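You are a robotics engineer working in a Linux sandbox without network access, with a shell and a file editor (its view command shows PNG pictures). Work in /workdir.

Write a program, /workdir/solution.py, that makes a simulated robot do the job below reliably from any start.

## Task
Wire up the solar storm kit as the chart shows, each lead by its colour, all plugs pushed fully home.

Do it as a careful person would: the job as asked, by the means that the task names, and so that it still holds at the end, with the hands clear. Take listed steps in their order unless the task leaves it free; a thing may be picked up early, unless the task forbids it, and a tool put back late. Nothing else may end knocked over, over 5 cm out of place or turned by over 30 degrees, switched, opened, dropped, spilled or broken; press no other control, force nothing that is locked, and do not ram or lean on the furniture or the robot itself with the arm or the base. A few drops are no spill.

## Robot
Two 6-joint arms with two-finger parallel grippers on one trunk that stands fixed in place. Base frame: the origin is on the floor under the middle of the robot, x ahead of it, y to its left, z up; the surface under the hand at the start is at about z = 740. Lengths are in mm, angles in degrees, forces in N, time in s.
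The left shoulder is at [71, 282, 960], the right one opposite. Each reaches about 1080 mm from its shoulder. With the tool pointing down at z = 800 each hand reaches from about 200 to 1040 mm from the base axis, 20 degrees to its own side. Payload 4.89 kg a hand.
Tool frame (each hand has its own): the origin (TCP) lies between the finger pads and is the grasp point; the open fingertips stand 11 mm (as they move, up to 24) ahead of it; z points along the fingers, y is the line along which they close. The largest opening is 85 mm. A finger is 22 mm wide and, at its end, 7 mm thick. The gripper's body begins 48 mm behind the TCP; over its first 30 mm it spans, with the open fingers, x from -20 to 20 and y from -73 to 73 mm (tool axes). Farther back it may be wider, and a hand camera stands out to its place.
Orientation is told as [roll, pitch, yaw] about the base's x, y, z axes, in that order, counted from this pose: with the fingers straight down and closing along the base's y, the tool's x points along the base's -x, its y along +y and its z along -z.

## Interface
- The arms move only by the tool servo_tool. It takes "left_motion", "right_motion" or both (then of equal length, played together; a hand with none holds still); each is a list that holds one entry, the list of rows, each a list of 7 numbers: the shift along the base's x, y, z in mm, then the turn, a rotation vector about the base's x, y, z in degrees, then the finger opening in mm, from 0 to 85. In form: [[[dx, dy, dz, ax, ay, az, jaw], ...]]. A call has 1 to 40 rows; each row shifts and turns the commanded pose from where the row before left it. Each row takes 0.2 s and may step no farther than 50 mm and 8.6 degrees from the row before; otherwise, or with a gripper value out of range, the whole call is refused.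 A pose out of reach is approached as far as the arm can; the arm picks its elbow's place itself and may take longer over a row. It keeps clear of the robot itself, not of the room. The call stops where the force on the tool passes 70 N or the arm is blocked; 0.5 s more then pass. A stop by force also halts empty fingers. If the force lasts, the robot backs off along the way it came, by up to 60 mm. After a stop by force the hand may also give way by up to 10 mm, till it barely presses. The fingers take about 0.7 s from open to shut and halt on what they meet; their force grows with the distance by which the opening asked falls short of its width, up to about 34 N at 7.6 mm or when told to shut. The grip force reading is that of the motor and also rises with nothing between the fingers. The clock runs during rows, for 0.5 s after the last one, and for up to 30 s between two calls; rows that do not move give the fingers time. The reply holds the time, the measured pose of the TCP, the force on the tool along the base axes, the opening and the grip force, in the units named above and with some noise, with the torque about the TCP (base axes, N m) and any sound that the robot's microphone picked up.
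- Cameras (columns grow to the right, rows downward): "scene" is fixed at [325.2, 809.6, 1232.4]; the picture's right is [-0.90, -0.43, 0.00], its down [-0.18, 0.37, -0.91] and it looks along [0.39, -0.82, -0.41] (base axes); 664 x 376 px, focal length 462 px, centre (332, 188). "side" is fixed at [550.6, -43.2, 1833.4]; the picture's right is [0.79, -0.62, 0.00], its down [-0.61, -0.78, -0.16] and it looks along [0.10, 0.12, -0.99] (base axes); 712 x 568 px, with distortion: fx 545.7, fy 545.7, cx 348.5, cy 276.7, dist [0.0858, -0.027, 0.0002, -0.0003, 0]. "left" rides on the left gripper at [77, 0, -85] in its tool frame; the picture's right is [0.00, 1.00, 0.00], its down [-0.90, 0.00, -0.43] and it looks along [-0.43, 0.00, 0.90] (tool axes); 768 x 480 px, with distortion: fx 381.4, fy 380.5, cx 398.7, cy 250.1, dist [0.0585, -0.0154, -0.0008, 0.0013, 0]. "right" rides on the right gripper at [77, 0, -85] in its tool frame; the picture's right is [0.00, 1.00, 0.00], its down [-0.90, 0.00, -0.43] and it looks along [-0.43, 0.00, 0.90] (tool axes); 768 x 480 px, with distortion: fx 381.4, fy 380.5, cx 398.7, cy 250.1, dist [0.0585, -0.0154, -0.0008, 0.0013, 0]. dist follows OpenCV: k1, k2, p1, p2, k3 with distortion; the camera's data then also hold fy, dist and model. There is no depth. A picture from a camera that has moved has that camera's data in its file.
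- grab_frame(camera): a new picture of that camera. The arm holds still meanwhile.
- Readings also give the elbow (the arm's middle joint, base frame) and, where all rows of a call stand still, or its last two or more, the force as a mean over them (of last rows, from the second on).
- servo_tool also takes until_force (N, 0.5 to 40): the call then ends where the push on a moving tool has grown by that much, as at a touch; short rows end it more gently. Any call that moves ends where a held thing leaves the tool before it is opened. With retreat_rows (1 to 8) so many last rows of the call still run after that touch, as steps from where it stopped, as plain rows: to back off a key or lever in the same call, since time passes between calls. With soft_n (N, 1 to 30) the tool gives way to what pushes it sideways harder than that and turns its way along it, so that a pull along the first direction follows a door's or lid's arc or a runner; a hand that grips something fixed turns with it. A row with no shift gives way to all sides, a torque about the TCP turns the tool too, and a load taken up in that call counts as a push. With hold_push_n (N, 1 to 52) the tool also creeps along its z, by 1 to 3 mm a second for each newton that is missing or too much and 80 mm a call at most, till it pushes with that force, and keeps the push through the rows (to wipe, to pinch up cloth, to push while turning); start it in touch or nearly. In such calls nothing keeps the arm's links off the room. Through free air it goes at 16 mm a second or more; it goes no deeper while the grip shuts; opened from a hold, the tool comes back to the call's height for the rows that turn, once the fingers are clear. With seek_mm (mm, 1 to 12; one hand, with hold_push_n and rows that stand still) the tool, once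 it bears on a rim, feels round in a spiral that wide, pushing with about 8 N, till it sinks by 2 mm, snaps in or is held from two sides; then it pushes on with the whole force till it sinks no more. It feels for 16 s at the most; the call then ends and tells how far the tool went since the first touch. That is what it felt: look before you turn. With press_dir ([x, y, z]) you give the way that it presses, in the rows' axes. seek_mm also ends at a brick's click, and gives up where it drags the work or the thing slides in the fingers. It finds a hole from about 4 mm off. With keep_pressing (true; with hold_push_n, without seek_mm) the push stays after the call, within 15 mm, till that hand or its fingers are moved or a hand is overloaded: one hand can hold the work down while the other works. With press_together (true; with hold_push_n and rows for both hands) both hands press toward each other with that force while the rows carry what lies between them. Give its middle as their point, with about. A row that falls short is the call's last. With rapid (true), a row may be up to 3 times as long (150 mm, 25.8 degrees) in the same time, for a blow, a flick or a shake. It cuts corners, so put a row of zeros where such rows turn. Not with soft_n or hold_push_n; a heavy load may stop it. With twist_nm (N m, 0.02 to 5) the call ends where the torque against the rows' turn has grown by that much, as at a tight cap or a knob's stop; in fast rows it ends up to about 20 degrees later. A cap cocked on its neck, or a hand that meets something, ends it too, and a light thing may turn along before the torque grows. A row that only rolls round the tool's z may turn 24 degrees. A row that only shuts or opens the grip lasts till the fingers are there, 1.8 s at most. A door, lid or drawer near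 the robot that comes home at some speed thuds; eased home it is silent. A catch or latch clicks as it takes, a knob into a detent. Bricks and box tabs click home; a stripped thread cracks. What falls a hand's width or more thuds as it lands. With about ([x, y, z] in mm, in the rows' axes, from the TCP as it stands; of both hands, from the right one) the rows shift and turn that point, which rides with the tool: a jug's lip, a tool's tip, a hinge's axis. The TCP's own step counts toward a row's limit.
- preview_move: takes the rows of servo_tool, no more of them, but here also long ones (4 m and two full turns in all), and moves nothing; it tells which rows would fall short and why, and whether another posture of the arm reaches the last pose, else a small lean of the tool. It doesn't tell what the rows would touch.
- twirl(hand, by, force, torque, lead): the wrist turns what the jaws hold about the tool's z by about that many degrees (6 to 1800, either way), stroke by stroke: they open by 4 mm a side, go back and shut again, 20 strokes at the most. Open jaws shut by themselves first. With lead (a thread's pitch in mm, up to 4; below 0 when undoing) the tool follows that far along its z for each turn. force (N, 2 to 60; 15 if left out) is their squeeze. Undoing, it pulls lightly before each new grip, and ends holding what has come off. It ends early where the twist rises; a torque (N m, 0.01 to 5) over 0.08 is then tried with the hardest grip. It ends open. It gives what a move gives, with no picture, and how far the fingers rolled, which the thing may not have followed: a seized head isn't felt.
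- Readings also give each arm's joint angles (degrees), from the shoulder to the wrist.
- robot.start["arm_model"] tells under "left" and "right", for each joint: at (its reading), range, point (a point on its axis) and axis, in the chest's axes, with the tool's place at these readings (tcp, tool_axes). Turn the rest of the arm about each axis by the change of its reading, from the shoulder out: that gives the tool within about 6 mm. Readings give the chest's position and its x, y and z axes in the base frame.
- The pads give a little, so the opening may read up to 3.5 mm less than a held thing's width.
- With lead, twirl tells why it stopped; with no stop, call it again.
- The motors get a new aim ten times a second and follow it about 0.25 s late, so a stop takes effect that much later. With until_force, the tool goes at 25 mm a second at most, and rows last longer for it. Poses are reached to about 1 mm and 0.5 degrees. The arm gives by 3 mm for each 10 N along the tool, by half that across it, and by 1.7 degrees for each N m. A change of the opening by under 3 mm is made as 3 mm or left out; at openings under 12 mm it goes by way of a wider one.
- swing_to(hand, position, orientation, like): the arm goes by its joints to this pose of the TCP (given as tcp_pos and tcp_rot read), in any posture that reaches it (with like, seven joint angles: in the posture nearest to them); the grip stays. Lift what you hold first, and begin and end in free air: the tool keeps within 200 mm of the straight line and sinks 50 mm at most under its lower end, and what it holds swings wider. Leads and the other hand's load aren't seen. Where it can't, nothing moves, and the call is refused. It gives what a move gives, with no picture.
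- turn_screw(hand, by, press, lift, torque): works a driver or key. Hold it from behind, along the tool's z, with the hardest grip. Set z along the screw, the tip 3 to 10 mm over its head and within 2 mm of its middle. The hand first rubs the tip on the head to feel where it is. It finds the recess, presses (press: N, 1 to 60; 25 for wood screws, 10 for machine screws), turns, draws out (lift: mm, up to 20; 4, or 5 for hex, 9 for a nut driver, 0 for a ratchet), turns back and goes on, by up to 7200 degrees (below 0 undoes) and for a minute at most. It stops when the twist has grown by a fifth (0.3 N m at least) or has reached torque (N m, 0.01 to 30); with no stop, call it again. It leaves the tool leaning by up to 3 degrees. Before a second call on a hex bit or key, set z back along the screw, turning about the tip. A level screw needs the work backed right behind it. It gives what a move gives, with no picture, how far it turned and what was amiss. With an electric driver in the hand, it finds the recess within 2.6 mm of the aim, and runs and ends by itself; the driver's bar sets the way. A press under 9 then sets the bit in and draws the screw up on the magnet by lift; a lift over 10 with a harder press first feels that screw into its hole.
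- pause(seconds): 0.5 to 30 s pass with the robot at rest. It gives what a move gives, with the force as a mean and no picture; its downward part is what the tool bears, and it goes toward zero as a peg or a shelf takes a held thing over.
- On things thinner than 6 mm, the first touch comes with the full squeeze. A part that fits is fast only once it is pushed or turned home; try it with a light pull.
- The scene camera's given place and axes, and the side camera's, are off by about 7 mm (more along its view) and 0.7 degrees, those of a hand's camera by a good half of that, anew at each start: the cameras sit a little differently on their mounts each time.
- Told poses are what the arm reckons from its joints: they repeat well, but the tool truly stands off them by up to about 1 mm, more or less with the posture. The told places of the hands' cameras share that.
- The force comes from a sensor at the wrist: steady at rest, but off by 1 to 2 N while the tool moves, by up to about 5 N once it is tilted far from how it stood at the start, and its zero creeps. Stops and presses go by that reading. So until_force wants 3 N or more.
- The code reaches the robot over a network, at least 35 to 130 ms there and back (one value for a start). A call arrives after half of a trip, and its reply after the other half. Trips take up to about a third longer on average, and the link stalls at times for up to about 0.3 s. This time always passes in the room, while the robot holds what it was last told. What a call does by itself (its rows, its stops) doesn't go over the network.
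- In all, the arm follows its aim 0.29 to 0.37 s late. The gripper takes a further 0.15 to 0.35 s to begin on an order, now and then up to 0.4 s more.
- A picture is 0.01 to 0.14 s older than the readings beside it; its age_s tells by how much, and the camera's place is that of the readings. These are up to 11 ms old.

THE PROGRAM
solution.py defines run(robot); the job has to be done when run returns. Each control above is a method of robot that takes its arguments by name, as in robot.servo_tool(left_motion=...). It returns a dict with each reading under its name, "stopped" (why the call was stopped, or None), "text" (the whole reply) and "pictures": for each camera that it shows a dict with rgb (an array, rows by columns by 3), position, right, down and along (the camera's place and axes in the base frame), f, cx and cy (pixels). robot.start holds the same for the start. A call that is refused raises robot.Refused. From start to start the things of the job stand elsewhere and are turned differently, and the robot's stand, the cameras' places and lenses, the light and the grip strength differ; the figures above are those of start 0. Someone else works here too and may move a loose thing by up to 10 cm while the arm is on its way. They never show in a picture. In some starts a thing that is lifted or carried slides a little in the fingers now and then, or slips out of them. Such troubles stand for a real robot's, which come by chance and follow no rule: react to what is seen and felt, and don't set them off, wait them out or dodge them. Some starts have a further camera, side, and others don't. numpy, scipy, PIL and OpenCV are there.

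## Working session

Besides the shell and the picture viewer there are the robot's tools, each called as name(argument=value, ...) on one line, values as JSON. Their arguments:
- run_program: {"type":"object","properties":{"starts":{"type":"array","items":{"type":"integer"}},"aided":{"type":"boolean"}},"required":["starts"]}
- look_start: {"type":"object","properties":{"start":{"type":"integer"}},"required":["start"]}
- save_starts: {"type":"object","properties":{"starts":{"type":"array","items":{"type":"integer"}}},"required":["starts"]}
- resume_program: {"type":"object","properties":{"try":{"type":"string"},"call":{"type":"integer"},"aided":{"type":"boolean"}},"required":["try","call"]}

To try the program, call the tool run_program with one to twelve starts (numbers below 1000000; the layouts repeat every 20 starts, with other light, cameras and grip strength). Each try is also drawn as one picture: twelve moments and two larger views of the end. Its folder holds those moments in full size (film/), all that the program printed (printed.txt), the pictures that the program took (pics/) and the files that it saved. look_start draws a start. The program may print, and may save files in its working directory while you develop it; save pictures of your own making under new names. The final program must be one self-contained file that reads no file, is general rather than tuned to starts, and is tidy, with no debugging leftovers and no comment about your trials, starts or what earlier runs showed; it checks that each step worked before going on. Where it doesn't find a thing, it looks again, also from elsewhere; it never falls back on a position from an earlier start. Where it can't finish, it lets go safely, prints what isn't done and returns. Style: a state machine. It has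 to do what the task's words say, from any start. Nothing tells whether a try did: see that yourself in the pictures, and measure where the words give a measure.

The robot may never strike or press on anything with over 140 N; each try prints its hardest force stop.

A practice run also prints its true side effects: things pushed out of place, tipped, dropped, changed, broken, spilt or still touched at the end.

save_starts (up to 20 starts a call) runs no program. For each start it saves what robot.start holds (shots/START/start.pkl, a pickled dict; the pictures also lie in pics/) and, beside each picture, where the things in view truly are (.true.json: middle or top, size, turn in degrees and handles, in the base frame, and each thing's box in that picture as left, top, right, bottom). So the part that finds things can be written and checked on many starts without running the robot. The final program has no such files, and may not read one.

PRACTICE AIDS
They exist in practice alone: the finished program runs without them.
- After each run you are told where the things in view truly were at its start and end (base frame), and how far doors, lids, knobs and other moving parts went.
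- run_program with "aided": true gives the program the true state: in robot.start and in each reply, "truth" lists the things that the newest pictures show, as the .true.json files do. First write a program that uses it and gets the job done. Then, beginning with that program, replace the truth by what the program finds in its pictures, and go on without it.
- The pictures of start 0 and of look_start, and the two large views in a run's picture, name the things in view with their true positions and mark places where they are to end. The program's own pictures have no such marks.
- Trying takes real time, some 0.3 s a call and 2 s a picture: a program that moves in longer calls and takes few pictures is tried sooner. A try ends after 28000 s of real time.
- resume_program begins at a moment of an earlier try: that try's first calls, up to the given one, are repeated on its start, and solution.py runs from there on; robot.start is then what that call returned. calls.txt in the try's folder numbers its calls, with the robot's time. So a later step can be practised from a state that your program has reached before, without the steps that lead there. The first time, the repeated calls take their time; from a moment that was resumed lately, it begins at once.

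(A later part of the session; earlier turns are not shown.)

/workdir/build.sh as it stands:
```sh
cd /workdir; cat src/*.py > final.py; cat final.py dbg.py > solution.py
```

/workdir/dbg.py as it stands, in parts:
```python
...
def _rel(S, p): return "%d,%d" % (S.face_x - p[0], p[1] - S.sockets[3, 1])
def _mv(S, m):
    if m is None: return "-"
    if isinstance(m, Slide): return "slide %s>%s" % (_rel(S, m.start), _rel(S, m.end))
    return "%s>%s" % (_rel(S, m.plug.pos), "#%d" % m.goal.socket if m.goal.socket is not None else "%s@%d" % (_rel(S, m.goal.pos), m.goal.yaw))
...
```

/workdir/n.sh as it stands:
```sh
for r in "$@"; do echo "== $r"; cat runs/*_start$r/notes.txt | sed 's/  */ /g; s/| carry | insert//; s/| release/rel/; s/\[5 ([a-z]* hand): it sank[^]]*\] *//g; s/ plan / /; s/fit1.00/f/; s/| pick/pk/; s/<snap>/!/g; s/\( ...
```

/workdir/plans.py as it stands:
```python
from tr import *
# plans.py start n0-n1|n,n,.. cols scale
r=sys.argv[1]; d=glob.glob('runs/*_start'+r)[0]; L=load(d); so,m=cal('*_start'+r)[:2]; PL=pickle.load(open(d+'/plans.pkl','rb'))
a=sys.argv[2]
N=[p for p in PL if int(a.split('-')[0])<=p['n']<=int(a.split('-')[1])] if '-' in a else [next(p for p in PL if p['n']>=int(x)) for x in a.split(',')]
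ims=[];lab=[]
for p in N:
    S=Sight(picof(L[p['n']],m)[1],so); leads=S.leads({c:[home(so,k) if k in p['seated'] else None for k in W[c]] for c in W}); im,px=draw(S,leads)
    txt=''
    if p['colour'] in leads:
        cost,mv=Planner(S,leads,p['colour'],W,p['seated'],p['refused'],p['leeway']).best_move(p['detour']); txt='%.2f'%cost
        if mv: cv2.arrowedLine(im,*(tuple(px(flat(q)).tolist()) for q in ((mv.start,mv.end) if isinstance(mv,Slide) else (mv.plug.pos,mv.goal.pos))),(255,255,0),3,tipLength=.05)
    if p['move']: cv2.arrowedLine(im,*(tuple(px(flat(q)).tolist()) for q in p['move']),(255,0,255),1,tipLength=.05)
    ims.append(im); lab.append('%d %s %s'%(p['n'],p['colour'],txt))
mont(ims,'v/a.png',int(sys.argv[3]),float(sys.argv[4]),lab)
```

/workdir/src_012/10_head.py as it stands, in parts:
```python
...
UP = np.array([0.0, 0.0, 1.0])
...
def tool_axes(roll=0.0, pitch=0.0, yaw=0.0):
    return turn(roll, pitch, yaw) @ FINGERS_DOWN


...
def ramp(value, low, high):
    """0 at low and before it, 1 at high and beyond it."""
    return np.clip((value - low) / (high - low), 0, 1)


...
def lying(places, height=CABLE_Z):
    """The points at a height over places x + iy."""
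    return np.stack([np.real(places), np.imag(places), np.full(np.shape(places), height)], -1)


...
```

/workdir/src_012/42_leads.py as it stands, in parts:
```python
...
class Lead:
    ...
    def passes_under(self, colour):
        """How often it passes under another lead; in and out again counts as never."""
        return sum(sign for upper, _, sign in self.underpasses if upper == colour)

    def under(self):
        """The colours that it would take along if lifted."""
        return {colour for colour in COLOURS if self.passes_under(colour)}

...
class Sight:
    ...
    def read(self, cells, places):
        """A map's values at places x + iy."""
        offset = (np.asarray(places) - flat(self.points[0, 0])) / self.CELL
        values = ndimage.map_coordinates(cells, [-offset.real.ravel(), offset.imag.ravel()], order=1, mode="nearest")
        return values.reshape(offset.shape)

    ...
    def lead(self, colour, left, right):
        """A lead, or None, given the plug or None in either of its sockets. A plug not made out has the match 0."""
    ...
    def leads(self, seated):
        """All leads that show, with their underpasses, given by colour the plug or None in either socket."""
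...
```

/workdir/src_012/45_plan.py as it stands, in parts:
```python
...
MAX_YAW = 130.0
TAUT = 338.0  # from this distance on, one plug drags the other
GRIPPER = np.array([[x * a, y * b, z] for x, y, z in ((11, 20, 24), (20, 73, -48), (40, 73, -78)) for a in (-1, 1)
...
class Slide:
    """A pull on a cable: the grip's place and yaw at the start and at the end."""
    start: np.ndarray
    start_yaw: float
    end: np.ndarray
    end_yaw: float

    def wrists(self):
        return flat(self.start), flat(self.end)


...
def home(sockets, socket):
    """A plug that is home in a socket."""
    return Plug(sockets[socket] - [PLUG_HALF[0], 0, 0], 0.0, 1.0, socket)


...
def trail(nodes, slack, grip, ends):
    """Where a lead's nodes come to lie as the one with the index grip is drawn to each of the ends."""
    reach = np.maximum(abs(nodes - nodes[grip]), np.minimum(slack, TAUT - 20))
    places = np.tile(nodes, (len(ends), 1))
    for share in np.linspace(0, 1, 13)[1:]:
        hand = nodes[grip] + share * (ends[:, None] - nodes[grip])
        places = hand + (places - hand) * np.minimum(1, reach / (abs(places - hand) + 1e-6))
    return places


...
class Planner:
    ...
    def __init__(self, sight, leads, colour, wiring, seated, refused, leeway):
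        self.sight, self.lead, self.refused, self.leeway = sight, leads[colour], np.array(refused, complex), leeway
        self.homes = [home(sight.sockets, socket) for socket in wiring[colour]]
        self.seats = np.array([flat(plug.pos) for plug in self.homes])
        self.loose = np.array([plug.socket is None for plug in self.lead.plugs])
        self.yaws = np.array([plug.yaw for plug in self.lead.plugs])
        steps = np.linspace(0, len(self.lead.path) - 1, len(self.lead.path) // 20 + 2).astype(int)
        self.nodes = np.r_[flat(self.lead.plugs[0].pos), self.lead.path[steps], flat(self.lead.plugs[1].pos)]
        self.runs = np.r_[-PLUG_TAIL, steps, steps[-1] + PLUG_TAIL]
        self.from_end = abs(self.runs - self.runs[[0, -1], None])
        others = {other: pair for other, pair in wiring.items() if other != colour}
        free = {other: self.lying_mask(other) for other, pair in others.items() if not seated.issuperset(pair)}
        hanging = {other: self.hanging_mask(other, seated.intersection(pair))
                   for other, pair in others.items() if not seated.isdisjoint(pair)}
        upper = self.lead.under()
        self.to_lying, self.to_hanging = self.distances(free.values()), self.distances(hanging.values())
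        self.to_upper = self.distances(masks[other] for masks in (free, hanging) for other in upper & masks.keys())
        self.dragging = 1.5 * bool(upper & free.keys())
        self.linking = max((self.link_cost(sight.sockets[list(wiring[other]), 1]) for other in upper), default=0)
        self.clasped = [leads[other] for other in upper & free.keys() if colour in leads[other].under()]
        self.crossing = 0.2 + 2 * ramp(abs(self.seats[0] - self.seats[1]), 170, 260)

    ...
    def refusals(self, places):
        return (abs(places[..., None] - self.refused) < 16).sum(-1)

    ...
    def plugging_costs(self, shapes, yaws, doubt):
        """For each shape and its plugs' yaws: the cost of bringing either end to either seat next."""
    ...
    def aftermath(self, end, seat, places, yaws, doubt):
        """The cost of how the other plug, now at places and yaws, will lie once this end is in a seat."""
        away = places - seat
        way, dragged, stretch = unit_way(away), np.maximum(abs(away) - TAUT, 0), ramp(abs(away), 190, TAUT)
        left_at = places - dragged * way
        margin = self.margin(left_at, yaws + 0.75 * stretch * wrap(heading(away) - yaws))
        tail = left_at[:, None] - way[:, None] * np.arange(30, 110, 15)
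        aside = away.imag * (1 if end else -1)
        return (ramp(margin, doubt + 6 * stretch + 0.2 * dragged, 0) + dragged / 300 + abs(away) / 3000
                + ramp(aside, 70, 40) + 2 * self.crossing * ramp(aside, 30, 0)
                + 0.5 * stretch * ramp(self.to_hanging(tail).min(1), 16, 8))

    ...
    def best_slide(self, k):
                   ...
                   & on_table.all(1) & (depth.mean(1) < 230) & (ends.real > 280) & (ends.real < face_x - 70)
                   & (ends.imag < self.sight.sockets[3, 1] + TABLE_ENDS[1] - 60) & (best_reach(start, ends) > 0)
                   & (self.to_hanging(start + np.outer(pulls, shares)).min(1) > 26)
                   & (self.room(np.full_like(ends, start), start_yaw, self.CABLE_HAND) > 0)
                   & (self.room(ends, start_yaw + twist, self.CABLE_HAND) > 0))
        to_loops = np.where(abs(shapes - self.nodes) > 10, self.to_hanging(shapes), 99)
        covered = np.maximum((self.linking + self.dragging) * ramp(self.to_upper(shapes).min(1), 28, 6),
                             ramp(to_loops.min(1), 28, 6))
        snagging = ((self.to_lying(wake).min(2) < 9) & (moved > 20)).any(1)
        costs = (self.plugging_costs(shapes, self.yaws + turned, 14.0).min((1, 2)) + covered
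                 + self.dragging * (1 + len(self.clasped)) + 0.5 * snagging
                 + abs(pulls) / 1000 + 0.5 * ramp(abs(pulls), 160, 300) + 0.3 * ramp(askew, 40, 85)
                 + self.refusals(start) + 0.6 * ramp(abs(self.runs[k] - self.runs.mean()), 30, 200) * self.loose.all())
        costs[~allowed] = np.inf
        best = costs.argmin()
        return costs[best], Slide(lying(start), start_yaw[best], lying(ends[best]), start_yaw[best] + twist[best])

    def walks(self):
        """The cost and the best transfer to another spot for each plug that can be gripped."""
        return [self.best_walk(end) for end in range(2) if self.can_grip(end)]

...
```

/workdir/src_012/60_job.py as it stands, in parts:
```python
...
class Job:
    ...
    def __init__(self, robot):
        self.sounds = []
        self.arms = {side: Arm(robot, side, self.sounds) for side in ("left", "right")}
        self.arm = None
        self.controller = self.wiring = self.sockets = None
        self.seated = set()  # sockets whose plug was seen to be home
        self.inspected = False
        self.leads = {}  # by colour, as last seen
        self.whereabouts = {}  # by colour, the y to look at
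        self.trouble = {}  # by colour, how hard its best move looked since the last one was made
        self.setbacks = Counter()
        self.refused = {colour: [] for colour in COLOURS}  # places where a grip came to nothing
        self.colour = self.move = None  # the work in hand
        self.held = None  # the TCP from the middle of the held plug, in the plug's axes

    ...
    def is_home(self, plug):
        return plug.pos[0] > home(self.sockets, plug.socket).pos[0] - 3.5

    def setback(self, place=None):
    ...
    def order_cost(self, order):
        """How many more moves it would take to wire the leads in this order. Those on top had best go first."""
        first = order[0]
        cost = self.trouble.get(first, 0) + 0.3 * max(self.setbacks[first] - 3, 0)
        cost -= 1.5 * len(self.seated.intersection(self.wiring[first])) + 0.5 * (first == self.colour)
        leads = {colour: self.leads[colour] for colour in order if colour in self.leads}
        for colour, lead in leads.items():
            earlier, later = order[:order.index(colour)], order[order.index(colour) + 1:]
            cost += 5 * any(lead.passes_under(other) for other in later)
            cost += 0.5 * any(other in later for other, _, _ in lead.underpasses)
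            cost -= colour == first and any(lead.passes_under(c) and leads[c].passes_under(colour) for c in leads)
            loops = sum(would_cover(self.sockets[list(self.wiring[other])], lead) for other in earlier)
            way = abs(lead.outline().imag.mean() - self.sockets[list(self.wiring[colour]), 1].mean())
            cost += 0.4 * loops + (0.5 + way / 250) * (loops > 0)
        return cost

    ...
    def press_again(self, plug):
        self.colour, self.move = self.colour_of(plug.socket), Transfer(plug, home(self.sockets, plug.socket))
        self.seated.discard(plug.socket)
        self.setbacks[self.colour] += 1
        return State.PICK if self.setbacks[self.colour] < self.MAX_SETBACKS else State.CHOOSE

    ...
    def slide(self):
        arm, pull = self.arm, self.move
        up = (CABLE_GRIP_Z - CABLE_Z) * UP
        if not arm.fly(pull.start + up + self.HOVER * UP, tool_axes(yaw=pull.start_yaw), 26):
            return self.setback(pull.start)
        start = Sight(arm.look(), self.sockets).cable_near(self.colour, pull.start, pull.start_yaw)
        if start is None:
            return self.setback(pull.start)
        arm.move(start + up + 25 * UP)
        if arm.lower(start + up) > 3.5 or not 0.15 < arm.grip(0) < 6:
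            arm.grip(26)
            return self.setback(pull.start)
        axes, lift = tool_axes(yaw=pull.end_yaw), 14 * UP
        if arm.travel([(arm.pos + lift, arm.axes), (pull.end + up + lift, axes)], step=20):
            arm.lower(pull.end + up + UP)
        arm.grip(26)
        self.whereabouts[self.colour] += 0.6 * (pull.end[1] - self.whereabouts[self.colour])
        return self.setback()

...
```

```bash
cd /workdir && python - <<'E'
def edit(f):
    global s,F
    F=f; s=open(f).read()
def rep(a,b):
    global s
    assert s.count(a)==1,(s.count(a),a)
    s=s.replace(a,b); open(F,'w').write(s)
edit('src/45_plan.py')
rep("TAUT = 338.0","TAUT = 328.0")
rep("np.minimum(slack, TAUT - 20)","np.minimum(slack, TAUT - 10)")
rep("doubt + 6 * stretch + 0.2 * dragged","doubt + 13 * stretch + 0.2 * dragged")
rep('''    """A pull on a cable: the grip's place and yaw at the start and at the end."""''','''    """A pull on a cable: the grip's place and yaw at the start and at the end, and its height on the way."""''')
rep("    end_yaw: float\n","    end_yaw: float\n    lift: float\n")
rep('''        self.dragging = 1.5 * bool(upper & free.keys())
''','')
rep('''        self.crossing = 0.2''','''        self.dragging = 1.5 * bool(upper & free.keys()) + 1.5 * bool(self.clasped)
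        self.crossing = 0.2''')
i=s.index("        snagging = ("); j=s.index("    def walks(self)")
rep(s[i:j],'''        snags = (self.to_lying(wake).min(2) < 13) & (moved > 20)
        # Where nothing lies over the lead, a plug near the grip can be lifted over what would catch it.
        snagging = snags @ (np.full(2, 0.7) if self.lead.underpasses else 0.1 + 0.6 * ramp(self.from_end[:, k], 70, 170))
        costs = (self.plugging_costs(shapes, self.yaws + turned, 14.0).min((1, 2)) + covered + self.dragging + snagging
                 + abs(pulls) / 1000 + 0.5 * ramp(abs(pulls), 160, 300) + 0.3 * ramp(askew, 40, 85) + self.refusals(start)
                 + 0.6 * ramp(abs(self.runs[k] - self.runs.mean()), 30, 200) * self.loose.all())
        costs[~allowed] = np.inf
        best = costs.argmin()
        lift = 60.0 if snags[best].any() and not self.lead.underpasses else 14.0
        return costs[best], Slide(lying(start), start_yaw[best], lying(ends[best]), start_yaw[best] + twist[best], lift)

''')
edit('src/60_job.py')
rep("axes, lift = tool_axes(yaw=pull.end_yaw), 14 * UP","axes, lift = tool_axes(yaw=pull.end_yaw), pull.lift * UP")
rep("cost += 5 * any(lead.passes_under(other) for other in later)","cost += 5 * len(lead.under().intersection(later))")
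rep("cost -= colour == first and any(lead.passes_under(c) and leads[c].passes_under(colour) for c in leads)",
    "cost -= 2 * (colour == first and any(colour in leads[other].under() for other in lead.under() & leads.keys()))")
rep('''        return plug.pos[0] > home(self.sockets, plug.socket).pos[0] - 3.5
''','''        """Each further press that a plug has had leaves more of a seeming gap to the camera's error."""
        return plug.pos[0] > home(self.sockets, plug.socket).pos[0] - 3.5 - 0.7 * min(self.presses[plug.socket], 3)
''')
rep('''        self.inspected = False
        self.leads''','''        self.presses = Counter()  # by socket, how often its plug was pressed again
        self.inspected = False
        self.leads''')
rep('''        self.seated.discard(plug.socket)
''','''        self.seated.discard(plug.socket)
        self.presses[plug.socket] += 1
''')
edit('dbg.py')
rep('''return "slide %s>%s" % (_rel(S, m.start), _rel(S, m.end))''','''return "slide%s %s>%s" % ("^" * (m.lift > 20), _rel(S, m.start), _rel(S, m.end))''')
E
sh build.sh; python plans.py 156 84,97,107,117,127,137 3 0.6; cp v/a.png v/b.png;  python plans.py 152 95,105,107 3 0.6; python -c "
import cv2,numpy as np
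cv2.imwrite('v/a.png',np.vstack([cv2.imread('v/b.png'),cv2.imread('v/a.png')]))"
```

```text
(no output)
```

View /workdir/v/a.png

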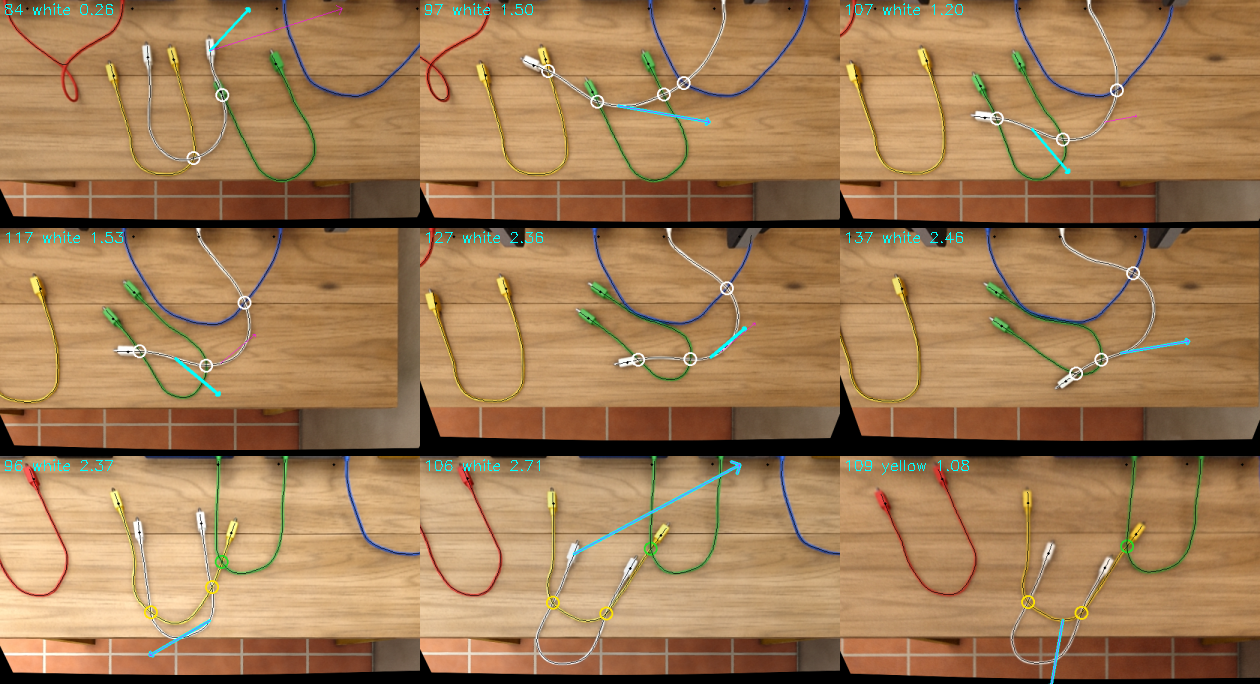

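```bash
cd /workdir && sed -i 's/cost += 0.5 \* any(other in later for other, _, _ in lead.underpasses)/cost += 2 * any(other in later for other, _, _ in lead.underpasses)/' src/60_job.py && sh build.sh && grep -n "2 \* any(other" solution.py; cat > ok.py <<'E'
import glob,re,sys
# compact verdicts from notes
for d in sorted(glob.glob('runs/%s_*'%sys.argv[1])):
    t=open(d+'/notes.txt').read()
    print(d[-9:],'slides',t.count('| slide'),'walks',t.count('| set_down')-t.count('| withdraw'),'withdraw',t.count('| withdraw'),'picks',t.count('| pick'),'feel',t.count('feel'),'pop',t.count('pop'),'thud',t.count('thud'),'none',t.count(':none'),re.findall(r'(\d+)s . finish',t),open(d+'/printed.txt').read()[:100].strip())
E
python ok.py 012
```

```text
1128:            cost += 2 * any(other in later for other, _, _ in lead.underpasses)
_start140 slides 4 walks 0 withdraw 0 picks 10 feel 0 pop 0 thud 0 none 0 ['393'] 
_start141 slides 2 walks 1 withdraw 0 picks 11 feel 0 pop 0 thud 0 none 0 ['371'] 
_start142 slides 1 walks 0 withdraw 0 picks 10 feel 4 pop 0 thud 0 none 0 ['345'] 
_start143 slides 1 walks 2 withdraw 0 picks 12 feel 0 pop 0 thud 0 none 0 ['352'] 
_start148 slides 2 walks 0 withdraw 0 picks 10 feel 2 pop 0 thud 0 none 0 ['356'] 
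_start149 slides 2 walks 1 withdraw 0 picks 11 feel 0 pop 0 thud 0 none 0 ['352'] 
_start152 slides 3 walks 1 withdraw 0 picks 11 feel 2 pop 0 thud 0 none 0 ['404'] 
_start156 slides 4 walks 1 withdraw 0 picks 11 feel 0 pop 0 thud 0 none 0 ['382'] 
```

run_program(starts=[164,165,166,170,173,174,178,179,160,176,175,172])

```text
start 164: the program ran to its end; ended at 349 s after 202 calls; force stops 0; side effects: none; picture: runs/013_start164/film.png
truly, at the start (base frame, mm): red lead middle [431.0, 397.0, 743.0]; red plug middle [525.0, 478.0, 746.0], turned -74.0 degrees; red plug middle [554.0, 379.0, 746.0], turned -74.0 degrees; yellow lead middle [413.0, 216.0, 743.0]; yellow plug middle [536.0, 233.0, 746.0], turned -107.0 degrees; yellow plug middle [507.0, 133.0, 746.0], turned -107.0 degrees; white lead middle [481.0, 83.0, 745.0]; white plug middle [581.0, 145.0, 746.0], turned -79.0 degrees; white plug middle [601.0, 43.0, 746.0], turned -79.0 degrees; green lead middle [492.0, 26.0, 743.0]; green plug middle [599.0, 90.0, 746.0], turned -84.0 degrees; green plug middle [611.0, -14.0, 746.0], turned -84.0 degrees; blue lead middle [494.0, -103.0, 743.0]; blue plug middle [616.0, -130.0, 746.0], turned -127.0 degrees; blue plug middle [553.0, -213.0, 746.0], turned -127.0 degrees
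truly, at the end (base frame, mm): red lead middle [540.0, 253.0, 761.0]; red plug middle [646.0, 335.0, 785.0], turned -90.0 degrees; red plug middle [646.0, 160.0, 784.0], turned -90.0 degrees; yellow lead middle [552.0, 339.0, 766.0]; yellow plug middle [646.0, 470.0, 785.0], turned -90.0 degrees; yellow plug middle [646.0, 208.0, 785.0], turned -90.0 degrees; white lead middle [550.0, -113.0, 779.0]; white plug middle [646.0, -190.0, 785.0], turned -90.0 degrees; white plug middle [646.0, -35.0, 785.0], turned -90.0 degrees; green lead middle [535.0, 59.0, 762.0]; green plug middle [646.0, 112.0, 785.0], turned -90.0 degrees; green plug middle [646.0, 11.0, 785.0], turned -90.0 degrees; blue lead middle [548.0, -198.0, 761.0]; blue plug middle [646.0, -81.0, 784.0], turned -90.0 degrees; blue plug middle [646.0, -315.0, 785.0], turned -90.0 degrees

start 165: the program ran to its end; ended at 346 s after 201 calls; force stops 0; side effects: none; picture: runs/013_start165/film.png
truly, at the start (base frame, mm): red lead middle [551.0, 360.0, 743.0]; red plug middle [672.0, 392.0, 746.0], turned -100.0 degrees; red plug middle [654.0, 290.0, 746.0], turned -100.0 degrees; yellow lead middle [543.0, 215.0, 743.0]; yellow plug middle [665.0, 242.0, 746.0], turned -102.0 degrees; yellow plug middle [643.0, 140.0, 746.0], turned -102.0 degrees; white lead middle [525.0, 13.0, 743.0]; white plug middle [640.0, 67.0, 746.0], turned -89.0 degrees; white plug middle [637.0, -37.0, 746.0], turned -86.0 degrees; green lead middle [446.0, -87.0, 738.0]; green plug middle [543.0, -12.0, 747.0], turned -79.0 degrees; green plug middle [571.0, -124.0, 746.0], turned -84.0 degrees; blue lead middle [499.0, -261.0, 742.0]; blue plug middle [584.0, -169.0, 746.0], turned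 -67.0 degrees; blue plug middle [624.0, -265.0, 746.0], turned -67.0 degrees
truly, at the end (base frame, mm): red lead middle [658.0, 148.0, 768.0]; red plug middle [746.0, 60.0, 785.0], turned -90.0 degrees; red plug middle [746.0, 235.0, 785.0], turned -89.0 degrees; yellow lead middle [653.0, 239.0, 762.0]; yellow plug middle [746.0, 370.0, 785.0], turned -90.0 degrees; yellow plug middle [745.0, 108.0, 785.0], turned -90.0 degrees; white lead middle [657.0, -229.0, 769.0]; white plug middle [746.0, -290.0, 785.0], turned -89.0 degrees; white plug middle [746.0, -135.0, 785.0], turned -89.0 degrees; green lead middle [635.0, -40.0, 763.0]; green plug middle [746.0, 12.0, 785.0], turned -90.0 degrees; green plug middle [746.0, -89.0, 785.0], turned -90.0 degrees; blue lead middle [648.0, -299.0, 763.0]; blue plug middle [746.0, -181.0, 785.0], turned -90.0 degrees; blue plug middle [746.0, -415.0, 785.0], turned -90.0 degrees

start 166: the program ran to its end; ended at 358 s after 201 calls; force stops 0; side effects: none; picture: runs/013_start166/film.png
truly, at the start (base frame, mm): red lead middle [516.0, 451.0, 743.0]; red plug middle [639.0, 473.0, 746.0], turned -104.0 degrees; red plug middle [613.0, 372.0, 746.0], turned -104.0 degrees; yellow lead middle [554.0, 261.0, 744.0]; yellow plug middle [676.0, 289.0, 746.0], turned -101.0 degrees; yellow plug middle [655.0, 187.0, 746.0], turned -101.0 degrees; white lead middle [552.0, 194.0, 743.0]; white plug middle [671.0, 231.0, 746.0], turned -97.0 degrees; white plug middle [658.0, 128.0, 746.0], turned -97.0 degrees; green lead middle [585.0, 43.0, 743.0]; green plug middle [705.0, 80.0, 746.0], turned -97.0 degrees; green plug middle [691.0, -23.0, 746.0], turned -97.0 degrees; blue lead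 middle [569.0, -186.0, 743.0]; blue plug middle [642.0, -85.0, 746.0], turned -61.0 degrees; blue plug middle [694.0, -176.0, 746.0], turned -61.0 degrees
truly, at the end (base frame, mm): red lead middle [639.0, 247.0, 762.0]; red plug middle [746.0, 335.0, 784.0], turned -90.0 degrees; red plug middle [746.0, 160.0, 785.0], turned -90.0 degrees; yellow lead middle [652.0, 339.0, 767.0]; yellow plug middle [746.0, 470.0, 785.0], turned -90.0 degrees; yellow plug middle [746.0, 208.0, 786.0], turned -90.0 degrees; white lead middle [652.0, -117.0, 774.0]; white plug middle [746.0, -190.0, 785.0], turned -90.0 degrees; white plug middle [746.0, -35.0, 785.0], turned -90.0 degrees; green lead middle [635.0, 63.0, 763.0]; green plug middle [746.0, 112.0, 785.0], turned -90.0 degrees; green plug middle [746.0, 11.0, 785.0], turned -90.0 degrees; blue lead middle [648.0, -198.0, 762.0]; blue plug middle [746.0, -81.0, 785.0], turned -89.0 degrees; blue plug middle [746.0, -315.0, 785.0], turned -90.0 degrees

start 170: the program ran to its end; ended at 493 s after 286 calls; force stops 1, the hardest at 81 N; side effects: none; picture: runs/013_start170/film.png
truly, at the start (base frame, mm): red lead middle [463.0, 321.0, 743.0]; red plug middle [557.0, 403.0, 746.0], turned -74.0 degrees; red plug middle [587.0, 303.0, 746.0], turned -74.0 degrees; yellow lead middle [525.0, 101.0, 743.0]; yellow plug middle [649.0, 111.0, 746.0], turned -110.0 degrees; yellow plug middle [613.0, 13.0, 746.0], turned -110.0 degrees; white lead middle [465.0, 37.0, 744.0]; white plug middle [584.0, 78.0, 746.0], turned -96.0 degrees; white plug middle [573.0, -26.0, 746.0], turned -96.0 degrees; green lead middle [518.0, -143.0, 743.0]; green plug middle [642.0, -127.0, 746.0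], turned -107.0 degrees; green plug middle [611.0, -226.0, 746.0], turned -107.0 degrees; blue lead middle [422.0, -251.0, 741.0]; blue plug middle [524.0, -178.0, 747.0], turned -78.0 degrees; blue plug middle [544.0, -280.0, 746.0], turned -80.0 degrees
truly, at the end (base frame, mm): red lead middle [590.0, 148.0, 762.0]; red plug middle [696.0, 235.0, 785.0], turned -90.0 degrees; red plug middle [696.0, 60.0, 785.0], turned -90.0 degrees; yellow lead middle [602.0, 239.0, 768.0]; yellow plug middle [696.0, 370.0, 786.0], turned -90.0 degrees; yellow plug middle [696.0, 108.0, 785.0], turned -91.0 degrees; white lead middle [604.0, -205.0, 769.0]; white plug middle [696.0, -135.0, 785.0], turned 90.0 degrees; white plug middle [696.0, -290.0, 786.0], turned 90.0 degrees; green lead middle [585.0, -37.0, 763.0]; green plug middle [696.0, 12.0, 786.0], turned -90.0 degrees; green plug middle [696.0, -89.0, 785.0], turned -91.0 degrees; blue lead middle [601.0, -287.0, 762.0]; blue plug middle [696.0, -180.0, 785.0], turned -92.0 degrees; blue plug middle [696.0, -415.0, 785.0], turned -91.0 degrees

start 173: the program ran to its end; ended at 361 s after 206 calls; force stops 0; side effects: none; picture: runs/013_start173/film.png
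truly, at the start (base frame, mm): red lead middle [559.0, 191.0, 743.0]; red plug middle [683.0, 176.0, 746.0], turned -121.0 degrees; red plug middle [629.0, 87.0, 746.0], turned -121.0 degrees; yellow lead middle [613.0, 4.0, 744.0]; yellow plug middle [739.0, 4.0, 746.0], turned -114.0 degrees; yellow plug middle [693.0, -93.0, 746.0], turned -116.0 degrees; white lead middle [611.0, -85.0, 743.0]; white plug middle [732.0, -43.0, 746.0], turned -95.0 degrees; white plug middle [717.0, -145.0, 746.0], turned -95.0 degrees; green lead middle [515.0, -267.0, 741.0]; green plug middle [613.0, -190.0, 746.0], turned -77.0 degrees; green plug middle [637.0, -292.0, 746.0], turned -77.0 degrees; blue lead middle [558.0, -495.0, 743.0]; blue plug middle [626.0, -391.0, 746.0], turned -58.0 degrees; blue plug middle [682.0, -478.0, 746.0], turned -58.0 degrees
truly, at the end (base frame, mm): red lead middle [700.0, 45.0, 779.0]; red plug middle [796.0, -40.0, 786.0], turned -90.0 degrees; red plug middle [796.0, 135.0, 785.0], turned -89.0 degrees; yellow lead middle [704.0, 139.0, 762.0]; yellow plug middle [796.0, 270.0, 786.0], turned -89.0 degrees; yellow plug middle [796.0, 8.0, 785.0], turned -90.0 degrees; white lead middle [709.0, -309.0, 765.0]; white plug middle [796.0, -390.0, 785.0], turned -90.0 degrees; white plug middle [796.0, -235.0, 785.0], turned -89.0 degrees; green lead middle [685.0, -137.0, 764.0]; green plug middle [796.0, -88.0, 785.0], turned -90.0 degrees; green plug middle [796.0, -189.0, 786.0], turned -90.0 degrees; blue lead middle [698.0, -397.0, 763.0]; blue plug middle [796.0, -281.0, 785.0], turned -90.0 degrees; blue plug middle [796.0, -515.0, 785.0], turned -90.0 degrees

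start 174: the program ran to its end; ended at 346 s after 209 calls; force stops 0; side effects: none; picture: runs/013_start174/film.png
truly, at the start (base frame, mm): red lead middle [618.0, 381.0, 743.0]; red plug middle [736.0, 423.0, 746.0], turned -95.0 degrees; red plug middle [727.0, 319.0, 746.0], turned -95.0 degrees; yellow lead middle [545.0, 156.0, 742.0]; yellow plug middle [670.0, 159.0, 746.0], turned -113.0 degrees; yellow plug middle [629.0, 63.0, 746.0], turned -113.0 degrees; white lead middle [577.0, 55.0, 744.0]; white plug middle [695.0, 96.0, 746.0], turned -95.0 degrees; white plug middle [685.0, -8.0, 746.0], turned -95.0 degrees; green lead middle [578.0, -121.0, 743.0]; green plug middle [700.0, -92.0, 746.0], turned -102.0 degrees; green plug middle [679.0, -194.0, 746.0], turned -102.0 degrees; blue lead middle [632.0, -274.0, 743.0]; blue plug middle [753.0, -242.0, 746.0], turned -100.0 degrees; blue plug middle [735.0, -345.0, 746.0], turned -100.0 degrees
truly, at the end (base frame, mm): red lead middle [707.0, 199.0, 768.0]; red plug middle [796.0, 110.0, 785.0], turned -91.0 degrees; red plug middle [796.0, 285.0, 785.0], turned -89.0 degrees; yellow lead middle [704.0, 290.0, 763.0]; yellow plug middle [796.0, 420.0, 786.0], turned -90.0 degrees; yellow plug middle [796.0, 158.0, 785.0], turned -91.0 degrees; white lead middle [687.0, -162.0, 764.0]; white plug middle [795.0, -85.0, 786.0], turned -90.0 degrees; white plug middle [796.0, -240.0, 785.0], turned -91.0 degrees; green lead middle [685.0, 19.0, 762.0]; green plug middle [796.0, 62.0, 785.0], turned -90.0 degrees; green plug middle [796.0, -39.0, 784.0], turned -90.0 degrees; blue lead middle [698.0, -245.0, 761.0]; blue plug middle [796.0, -131.0, 785.0], turned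 -90.0 degrees; blue plug middle [796.0, -365.0, 785.0], turned -91.0 degrees

start 178: the program ran to its end; ended at 354 s after 210 calls; force stops 0; side effects: none; picture: runs/013_start178/film.png
truly, at the start (base frame, mm): red lead middle [538.0, 257.0, 743.0]; red plug middle [606.0, 362.0, 746.0], turned -58.0 degrees; red plug middle [663.0, 274.0, 746.0], turned -57.0 degrees; yellow lead middle [500.0, 198.0, 744.0]; yellow plug middle [625.0, 188.0, 747.0], turned -118.0 degrees; yellow plug middle [574.0, 98.0, 746.0], turned -118.0 degrees; white lead middle [517.0, -42.0, 743.0]; white plug middle [611.0, 41.0, 746.0], turned -73.0 degrees; white plug middle [641.0, -59.0, 746.0], turned -73.0 degrees; green lead middle [498.0, -192.0, 743.0]; green plug middle [602.0, -123.0, 746.0], turned -81.0 degrees; green plug middle [618.0, -226.0, 746.0], turned -81.0 degrees; blue lead middle [484.0, -347.0, 743.0]; blue plug middle [603.0, -310.0, 746.0], turned -97.0 degrees; blue plug middle [590.0, -413.0, 746.0], turned -97.0 degrees
truly, at the end (base frame, mm): red lead middle [589.0, 148.0, 763.0]; red plug middle [696.0, 235.0, 785.0], turned -90.0 degrees; red plug middle [696.0, 60.0, 785.0], turned -90.0 degrees; yellow lead middle [604.0, 238.0, 762.0]; yellow plug middle [696.0, 370.0, 785.0], turned -89.0 degrees; yellow plug middle [696.0, 108.0, 785.0], turned -90.0 degrees; white lead middle [588.0, -212.0, 762.0]; white plug middle [696.0, -135.0, 785.0], turned -90.0 degrees; white plug middle [696.0, -290.0, 785.0], turned -90.0 degrees; green lead middle [585.0, -37.0, 763.0]; green plug middle [696.0, 12.0, 786.0], turned -90.0 degrees; green plug middle [696.0, -89.0, 785.0], turned -90.0 degrees; blue lead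 middle [597.0, -298.0, 766.0]; blue plug middle [696.0, -181.0, 786.0], turned -90.0 degrees; blue plug middle [696.0, -415.0, 785.0], turned -90.0 degrees

start 179: the program ran to its end; ended at 339 s after 191 calls; force stops 0; side effects: none; picture: runs/013_start179/film.png
truly, at the start (base frame, mm): red lead middle [500.0, 288.0, 743.0]; red plug middle [603.0, 359.0, 746.0], turned -80.0 degrees; red plug middle [621.0, 257.0, 746.0], turned -80.0 degrees; yellow lead middle [499.0, 124.0, 743.0]; yellow plug middle [603.0, 193.0, 746.0], turned -81.0 degrees; yellow plug middle [619.0, 90.0, 746.0], turned -81.0 degrees; white lead middle [556.0, -31.0, 743.0]; white plug middle [666.0, 29.0, 746.0], turned -86.0 degrees; white plug middle [673.0, -75.0, 746.0], turned -86.0 degrees; green lead middle [469.0, -161.0, 743.0]; green plug middle [594.0, -157.0, 746.0], turned -113.0 degrees; green plug middle [554.0, -253.0, 747.0], turned -113.0 degrees; blue lead middle [522.0, -285.0, 743.0]; blue plug middle [630.0, -222.0, 746.0], turned -84.0 degrees; blue plug middle [641.0, -326.0, 746.0], turned -84.0 degrees
truly, at the end (base frame, mm): red lead middle [590.0, 97.0, 762.0]; red plug middle [696.0, 185.0, 785.0], turned -90.0 degrees; red plug middle [696.0, 10.0, 785.0], turned -90.0 degrees; yellow lead middle [602.0, 189.0, 767.0]; yellow plug middle [696.0, 320.0, 785.0], turned -90.0 degrees; yellow plug middle [696.0, 58.0, 785.0], turned -90.0 degrees; white lead middle [602.0, -266.0, 774.0]; white plug middle [696.0, -340.0, 785.0], turned -90.0 degrees; white plug middle [696.0, -185.0, 785.0], turned -90.0 degrees; green lead middle [600.0, -98.0, 766.0]; green plug middle [696.0, -139.0, 785.0], turned -90.0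 degrees; green plug middle [696.0, -38.0, 786.0], turned -90.0 degrees; blue lead middle [598.0, -348.0, 762.0]; blue plug middle [696.0, -231.0, 785.0], turned -90.0 degrees; blue plug middle [696.0, -465.0, 785.0], turned -90.0 degrees

start 160: the program ran to its end; ended at 337 s after 199 calls; force stops 0; side effects: none; picture: runs/013_start160/film.png
truly, at the start (base frame, mm): red lead middle [515.0, 213.0, 741.0]; red plug middle [581.0, 324.0, 747.0], turned -53.0 degrees; red plug middle [635.0, 231.0, 747.0], turned -55.0 degrees; yellow lead middle [585.0, 140.0, 744.0]; yellow plug middle [709.0, 163.0, 746.0], turned -105.0 degrees; yellow plug middle [682.0, 62.0, 746.0], turned -105.0 degrees; white lead middle [593.0, 80.0, 744.0]; white plug middle [715.0, 102.0, 746.0], turned -104.0 degrees; white plug middle [690.0, 1.0, 746.0], turned -104.0 degrees; green lead middle [588.0, -117.0, 743.0]; green plug middle [708.0, -84.0, 746.0], turned -99.0 degrees; green plug middle [692.0, -186.0, 746.0], turned -99.0 degrees; blue lead middle [638.0, -275.0, 743.0]; blue plug middle [761.0, -260.0, 746.0], turned -107.0 degrees; blue plug middle [730.0, -359.0, 746.0], turned -107.0 degrees
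truly, at the end (base frame, mm): red lead middle [690.0, 196.0, 763.0]; red plug middle [796.0, 285.0, 785.0], turned -90.0 degrees; red plug middle [796.0, 110.0, 785.0], turned -90.0 degrees; yellow lead middle [704.0, 289.0, 762.0]; yellow plug middle [796.0, 420.0, 785.0], turned -89.0 degrees; yellow plug middle [796.0, 158.0, 786.0], turned -90.0 degrees; white lead middle [700.0, -159.0, 776.0]; white plug middle [796.0, -240.0, 785.0], turned -90.0 degrees; white plug middle [796.0, -85.0, 785.0], turned -89.0 degrees; green lead middle [685.0, 12.0, 762.0]; green plug middle [796.0, 62.0, 785.0], turned -90.0 degrees; green plug middle [796.0, -39.0, 785.0], turned -90.0 degrees; blue lead middle [698.0, -248.0, 762.0]; blue plug middle [796.0, -131.0, 785.0], turned -90.0 degrees; blue plug middle [796.0, -365.0, 785.0], turned -90.0 degrees

start 176: the program ran to its end; ended at 404 s after 224 calls; force stops 0; side effects: none; picture: runs/013_start176/film.png
truly, at the start (base frame, mm): red lead middle [647.0, 490.0, 743.0]; red plug middle [762.0, 539.0, 746.0], turned -92.0 degrees; red plug middle [759.0, 435.0, 746.0], turned -92.0 degrees; yellow lead middle [587.0, 111.0, 743.0]; yellow plug middle [684.0, 191.0, 746.0], turned -75.0 degrees; yellow plug middle [710.0, 90.0, 746.0], turned -75.0 degrees; white lead middle [609.0, 68.0, 748.0]; white plug middle [714.0, 133.0, 746.0], turned -84.0 degrees; white plug middle [724.0, 29.0, 747.0], turned -84.0 degrees; green lead middle [579.0, -84.0, 743.0]; green plug middle [658.0, 13.0, 746.0], turned -64.0 degrees; green plug middle [704.0, -80.0, 746.0], turned -64.0 degrees; blue lead middle [651.0, -258.0, 743.0]; blue plug middle [759.0, -197.0, 746.0], turned -85.0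 degrees; blue plug middle [768.0, -301.0, 746.0], turned -85.0 degrees
truly, at the end (base frame, mm): red lead middle [706.0, 248.0, 767.0]; red plug middle [796.0, 160.0, 785.0], turned -91.0 degrees; red plug middle [796.0, 335.0, 785.0], turned -89.0 degrees; yellow lead middle [704.0, 339.0, 762.0]; yellow plug middle [796.0, 470.0, 785.0], turned -90.0 degrees; yellow plug middle [796.0, 208.0, 785.0], turned -90.0 degrees; white lead middle [692.0, -105.0, 766.0]; white plug middle [796.0, -35.0, 785.0], turned -90.0 degrees; white plug middle [795.0, -190.0, 785.0], turned -91.0 degrees; green lead middle [685.0, 65.0, 763.0]; green plug middle [796.0, 112.0, 785.0], turned -90.0 degrees; green plug middle [796.0, 11.0, 785.0], turned -90.0 degrees; blue lead middle [698.0, -198.0, 762.0]; blue plug middle [796.0, -81.0, 785.0], turned -90.0 degrees; blue plug middle [796.0, -315.0, 785.0], turned -90.0 degrees

start 175: the program ran to its end; ended at 391 s after 227 calls; force stops 0; side effects: none; picture: runs/013_start175/film.png
truly, at the start (base frame, mm): red lead middle [576.0, 240.0, 741.0]; red plug middle [685.0, 300.0, 746.0], turned -86.0 degrees; red plug middle [693.0, 197.0, 746.0], turned -86.0 degrees; yellow lead middle [598.0, 12.0, 743.0]; yellow plug middle [698.0, 87.0, 747.0], turned -77.0 degrees; yellow plug middle [721.0, -15.0, 746.0], turned -78.0 degrees; white lead middle [710.0, 124.0, 743.0]; white plug middle [828.0, 164.0, 746.0], turned -96.0 degrees; white plug middle [818.0, 60.0, 746.0], turned -96.0 degrees; green lead middle [662.0, -135.0, 744.0]; green plug middle [779.0, -95.0, 746.0], turned -91.0 degrees; green plug middle [772.0, -192.0, 746.0], turned -96.0 degrees; blue lead middle [605.0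, -237.0, 743.0]; blue plug middle [725.0, -263.0, 746.0], turned -128.0 degrees; blue plug middle [667.0, -347.0, 746.0], turned -127.0 degrees
truly, at the end (base frame, mm): red lead middle [740.0, 146.0, 762.0]; red plug middle [846.0, 235.0, 785.0], turned -89.0 degrees; red plug middle [846.0, 60.0, 785.0], turned -90.0 degrees; yellow lead middle [753.0, 242.0, 767.0]; yellow plug middle [846.0, 370.0, 785.0], turned -89.0 degrees; yellow plug middle [846.0, 108.0, 786.0], turned -90.0 degrees; white lead middle [749.0, -209.0, 777.0]; white plug middle [846.0, -290.0, 785.0], turned -90.0 degrees; white plug middle [846.0, -135.0, 785.0], turned -90.0 degrees; green lead middle [735.0, -38.0, 762.0]; green plug middle [846.0, 12.0, 785.0], turned -90.0 degrees; green plug middle [846.0, -89.0, 785.0], turned -90.0 degrees; blue lead middle [748.0, -298.0, 762.0]; blue plug middle [846.0, -181.0, 785.0], turned -90.0 degrees; blue plug middle [846.0, -415.0, 785.0], turned -90.0 degrees

start 172: the program ran to its end; ended at 353 s after 206 calls; force stops 0; side effects: none; picture: runs/013_start172/film.png
truly, at the start (base frame, mm): red lead middle [601.0, 374.0, 743.0]; red plug middle [685.0, 467.0, 746.0], turned -67.0 degrees; red plug middle [726.0, 371.0, 746.0], turned -67.0 degrees; yellow lead middle [520.0, 88.0, 744.0]; yellow plug middle [635.0, 141.0, 746.0], turned -88.0 degrees; yellow plug middle [632.0, 37.0, 746.0], turned -90.0 degrees; white lead middle [531.0, 125.0, 743.0]; white plug middle [635.0, 193.0, 746.0], turned -81.0 degrees; white plug middle [651.0, 90.0, 746.0], turned -82.0 degrees; green lead middle [485.0, -79.0, 742.0]; green plug middle [607.0, -53.0, 746.0], turned -103.0 degrees; green plug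 middle [585.0, -154.0, 746.0], turned -103.0 degrees; blue lead middle [545.0, -265.0, 743.0]; blue plug middle [661.0, -219.0, 746.0], turned -93.0 degrees; blue plug middle [656.0, -323.0, 746.0], turned -93.0 degrees
truly, at the end (base frame, mm): red lead middle [650.0, 193.0, 779.0]; red plug middle [746.0, 110.0, 786.0], turned -89.0 degrees; red plug middle [746.0, 285.0, 784.0], turned -89.0 degrees; yellow lead middle [654.0, 288.0, 760.0]; yellow plug middle [746.0, 420.0, 784.0], turned -89.0 degrees; yellow plug middle [746.0, 158.0, 786.0], turned -90.0 degrees; white lead middle [652.0, -169.0, 773.0]; white plug middle [746.0, -240.0, 785.0], turned -90.0 degrees; white plug middle [746.0, -85.0, 785.0], turned -90.0 degrees; green lead middle [635.0, 14.0, 760.0]; green plug middle [746.0, 62.0, 784.0], turned -90.0 degrees; green plug middle [746.0, -39.0, 784.0], turned -90.0 degrees; blue lead middle [648.0, -248.0, 761.0]; blue plug middle [746.0, -131.0, 785.0], turned -90.0 degrees; blue plug middle [746.0, -365.0, 784.0], turned -90.0 degrees
```

```bash
cd /workdir; rm -rf src_013; cp -r src src_013; cp final.py final_013.py; python ok.py 013; W=210 sh n.sh 170
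```

```text
_start160 slides 1 walks 1 withdraw 0 picks 11 feel 0 pop 0 thud 0 none 0 ['337'] 
_start164 slides 3 walks 0 withdraw 0 picks 10 feel 0 pop 0 thud 0 none 0 ['349'] 
_start165 slides 3 walks 0 withdraw 0 picks 10 feel 0 pop 0 thud 0 none 0 ['345'] 
_start166 slides 2 walks 0 withdraw 0 picks 10 feel 1 pop 0 thud 0 none 0 ['357'] 
_start170 slides 6 walks 0 withdraw 0 picks 12 feel 2 pop 1 thud 1 none 2 ['493'] 
_start172 slides 2 walks 1 withdraw 0 picks 11 feel 4 pop 0 thud 0 none 0 ['352'] 
_start173 slides 2 walks 1 withdraw 0 picks 11 feel 1 pop 0 thud 0 none 0 ['361'] 
_start174 slides 2 walks 1 withdraw 0 picks 11 feel 0 pop 0 thud 0 none 0 ['346'] 
_start175 slides 5 walks 0 withdraw 0 picks 10 feel 1 pop 0 thud 0 none 0 ['390'] 
_start176 slides 3 walks 1 withdraw 0 picks 12 feel 0 pop 0 thud 0 none 0 ['403'] 
_start178 slides 4 walks 0 withdraw 0 picks 10 feel 0 pop 0 thud 0 none 0 ['354'] 
_start179 slides 2 walks 0 withdraw 0 picks 10 feel 0 pop 0 thud 0 none 0 ['339'] 
== 170
23 42s - survey y<w w g<b b r 
28 47s B {185,-239@12 166,-340@10 u:} 1.10 166,-340>#9 pk f/1 g12.7  ! push9.8 rel 9:-1.5 
42 69s B {183,-244@66 in u:} 0.76 slide^ 204,-301>246,-337 | slide g3.2 
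52 87s B {212,-285@75 in u:} 0.10 212,-285>#7 pk f/1 g13.2  ! push11.5 rel 7:0.2 
65 111s W {124,17@-4 134,-86@-7 u:} 0.28 134,-86>#6 pk f/2 g12.7  ! push9.6 rel 6:-1.5 
80 134s W {in 118,7@40 u:} 0.00 118,7>#8 pk f/2 low1.6 g13.2  push4.0 push4.3 push4.5 push6.1 push5.3 rel 8:none 
101 172s W {in 28,-305@-42 u:} 1.85 slide 169,-196>169,-61 | slide g2.7 
111 191s W <pop> [8 (right hand): the force on the tool passed its limit ] <thud> {in 158,-178@-74 u:g} 10.70 slide 240,-64>128,69 
117 197s W inspect 9:-1.8 7:0.6 6:none 
121 202s R {151,342@16 122,242@16 u:} 0.26 122,242>#3 pk f/1 g12.7  ! push11.9 rel 3:-0.2 
135 226s R {146,285@75 in u:} 0.09 146,285>#1 pk f/2 low2.2 g13.2  push3.4 push3.4 ! push14.0 rel 1:-1.3 
152 258s Y {59,51@-19 95,-46@-18 u:r} 1.29 slide 226,93>266,324 | slide low-1.7 g3.5 low-1.5 
162 274s Y {154,199@-57 241,142@-55 u:} 0.12 154,199>#0 pk f/1 low-1.4 g12.7  ! push9.2 rel 0:-0.7 
175 297s Y {in 237,139@-80 u:} 0.12 237,139>#2 pk f/2 g13.2  ! push9.6 rel 2:-0.5 
188 326s W {159,-178@-74 194,-166@-71 u:} 3.90 slide^ 216,-109>273,-61 | slide g2.7 low1.5 
199 345s W {165,-172@-82 245,-136@-96 u:} 2.79 slide^ 179,-111>166,-37 | slide g2.7 
211 363s W {157,-100@-88 230,-118@-92 u:} 0.41 230,-118>#6 pk f/1 g12.7  push-0.6 ! feel8.7(-0.7,-0.3) rel 6:-0.9 
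225 391s W {in 56,-119@18 u:} 0.00 56,-119>#8 pk f/2 g13.2  ! push10.4 rel 8:-0.6 
238 414s G {67,-187@-16 98,-285@-15 u:wb} 0.82 slide 242,-157>310,-40 | slide low1.6 g1.6 low1.6 
248 428s G {157,-117@-39 225,-212@-39 u:} 0.09 157,-117>#4 pk f/1 low1.5 g12.7  push1.1 ! feel9.3(-1.5,1.2) rel 4:0.6 
262 452s G {in 218,-216@-74 u:} 0.09 218,-216>#5 pk f/0 g12.7  ! push8.2 rel 5:0.5 
275 490s G inspect 9:-1.6 8:-0.8 7:1.4 6:-0.9 5:0.5 4:0.8 3:-0.5 2:-0.1 1:-0.7 0:-0.2 
286 493s G finish 
```

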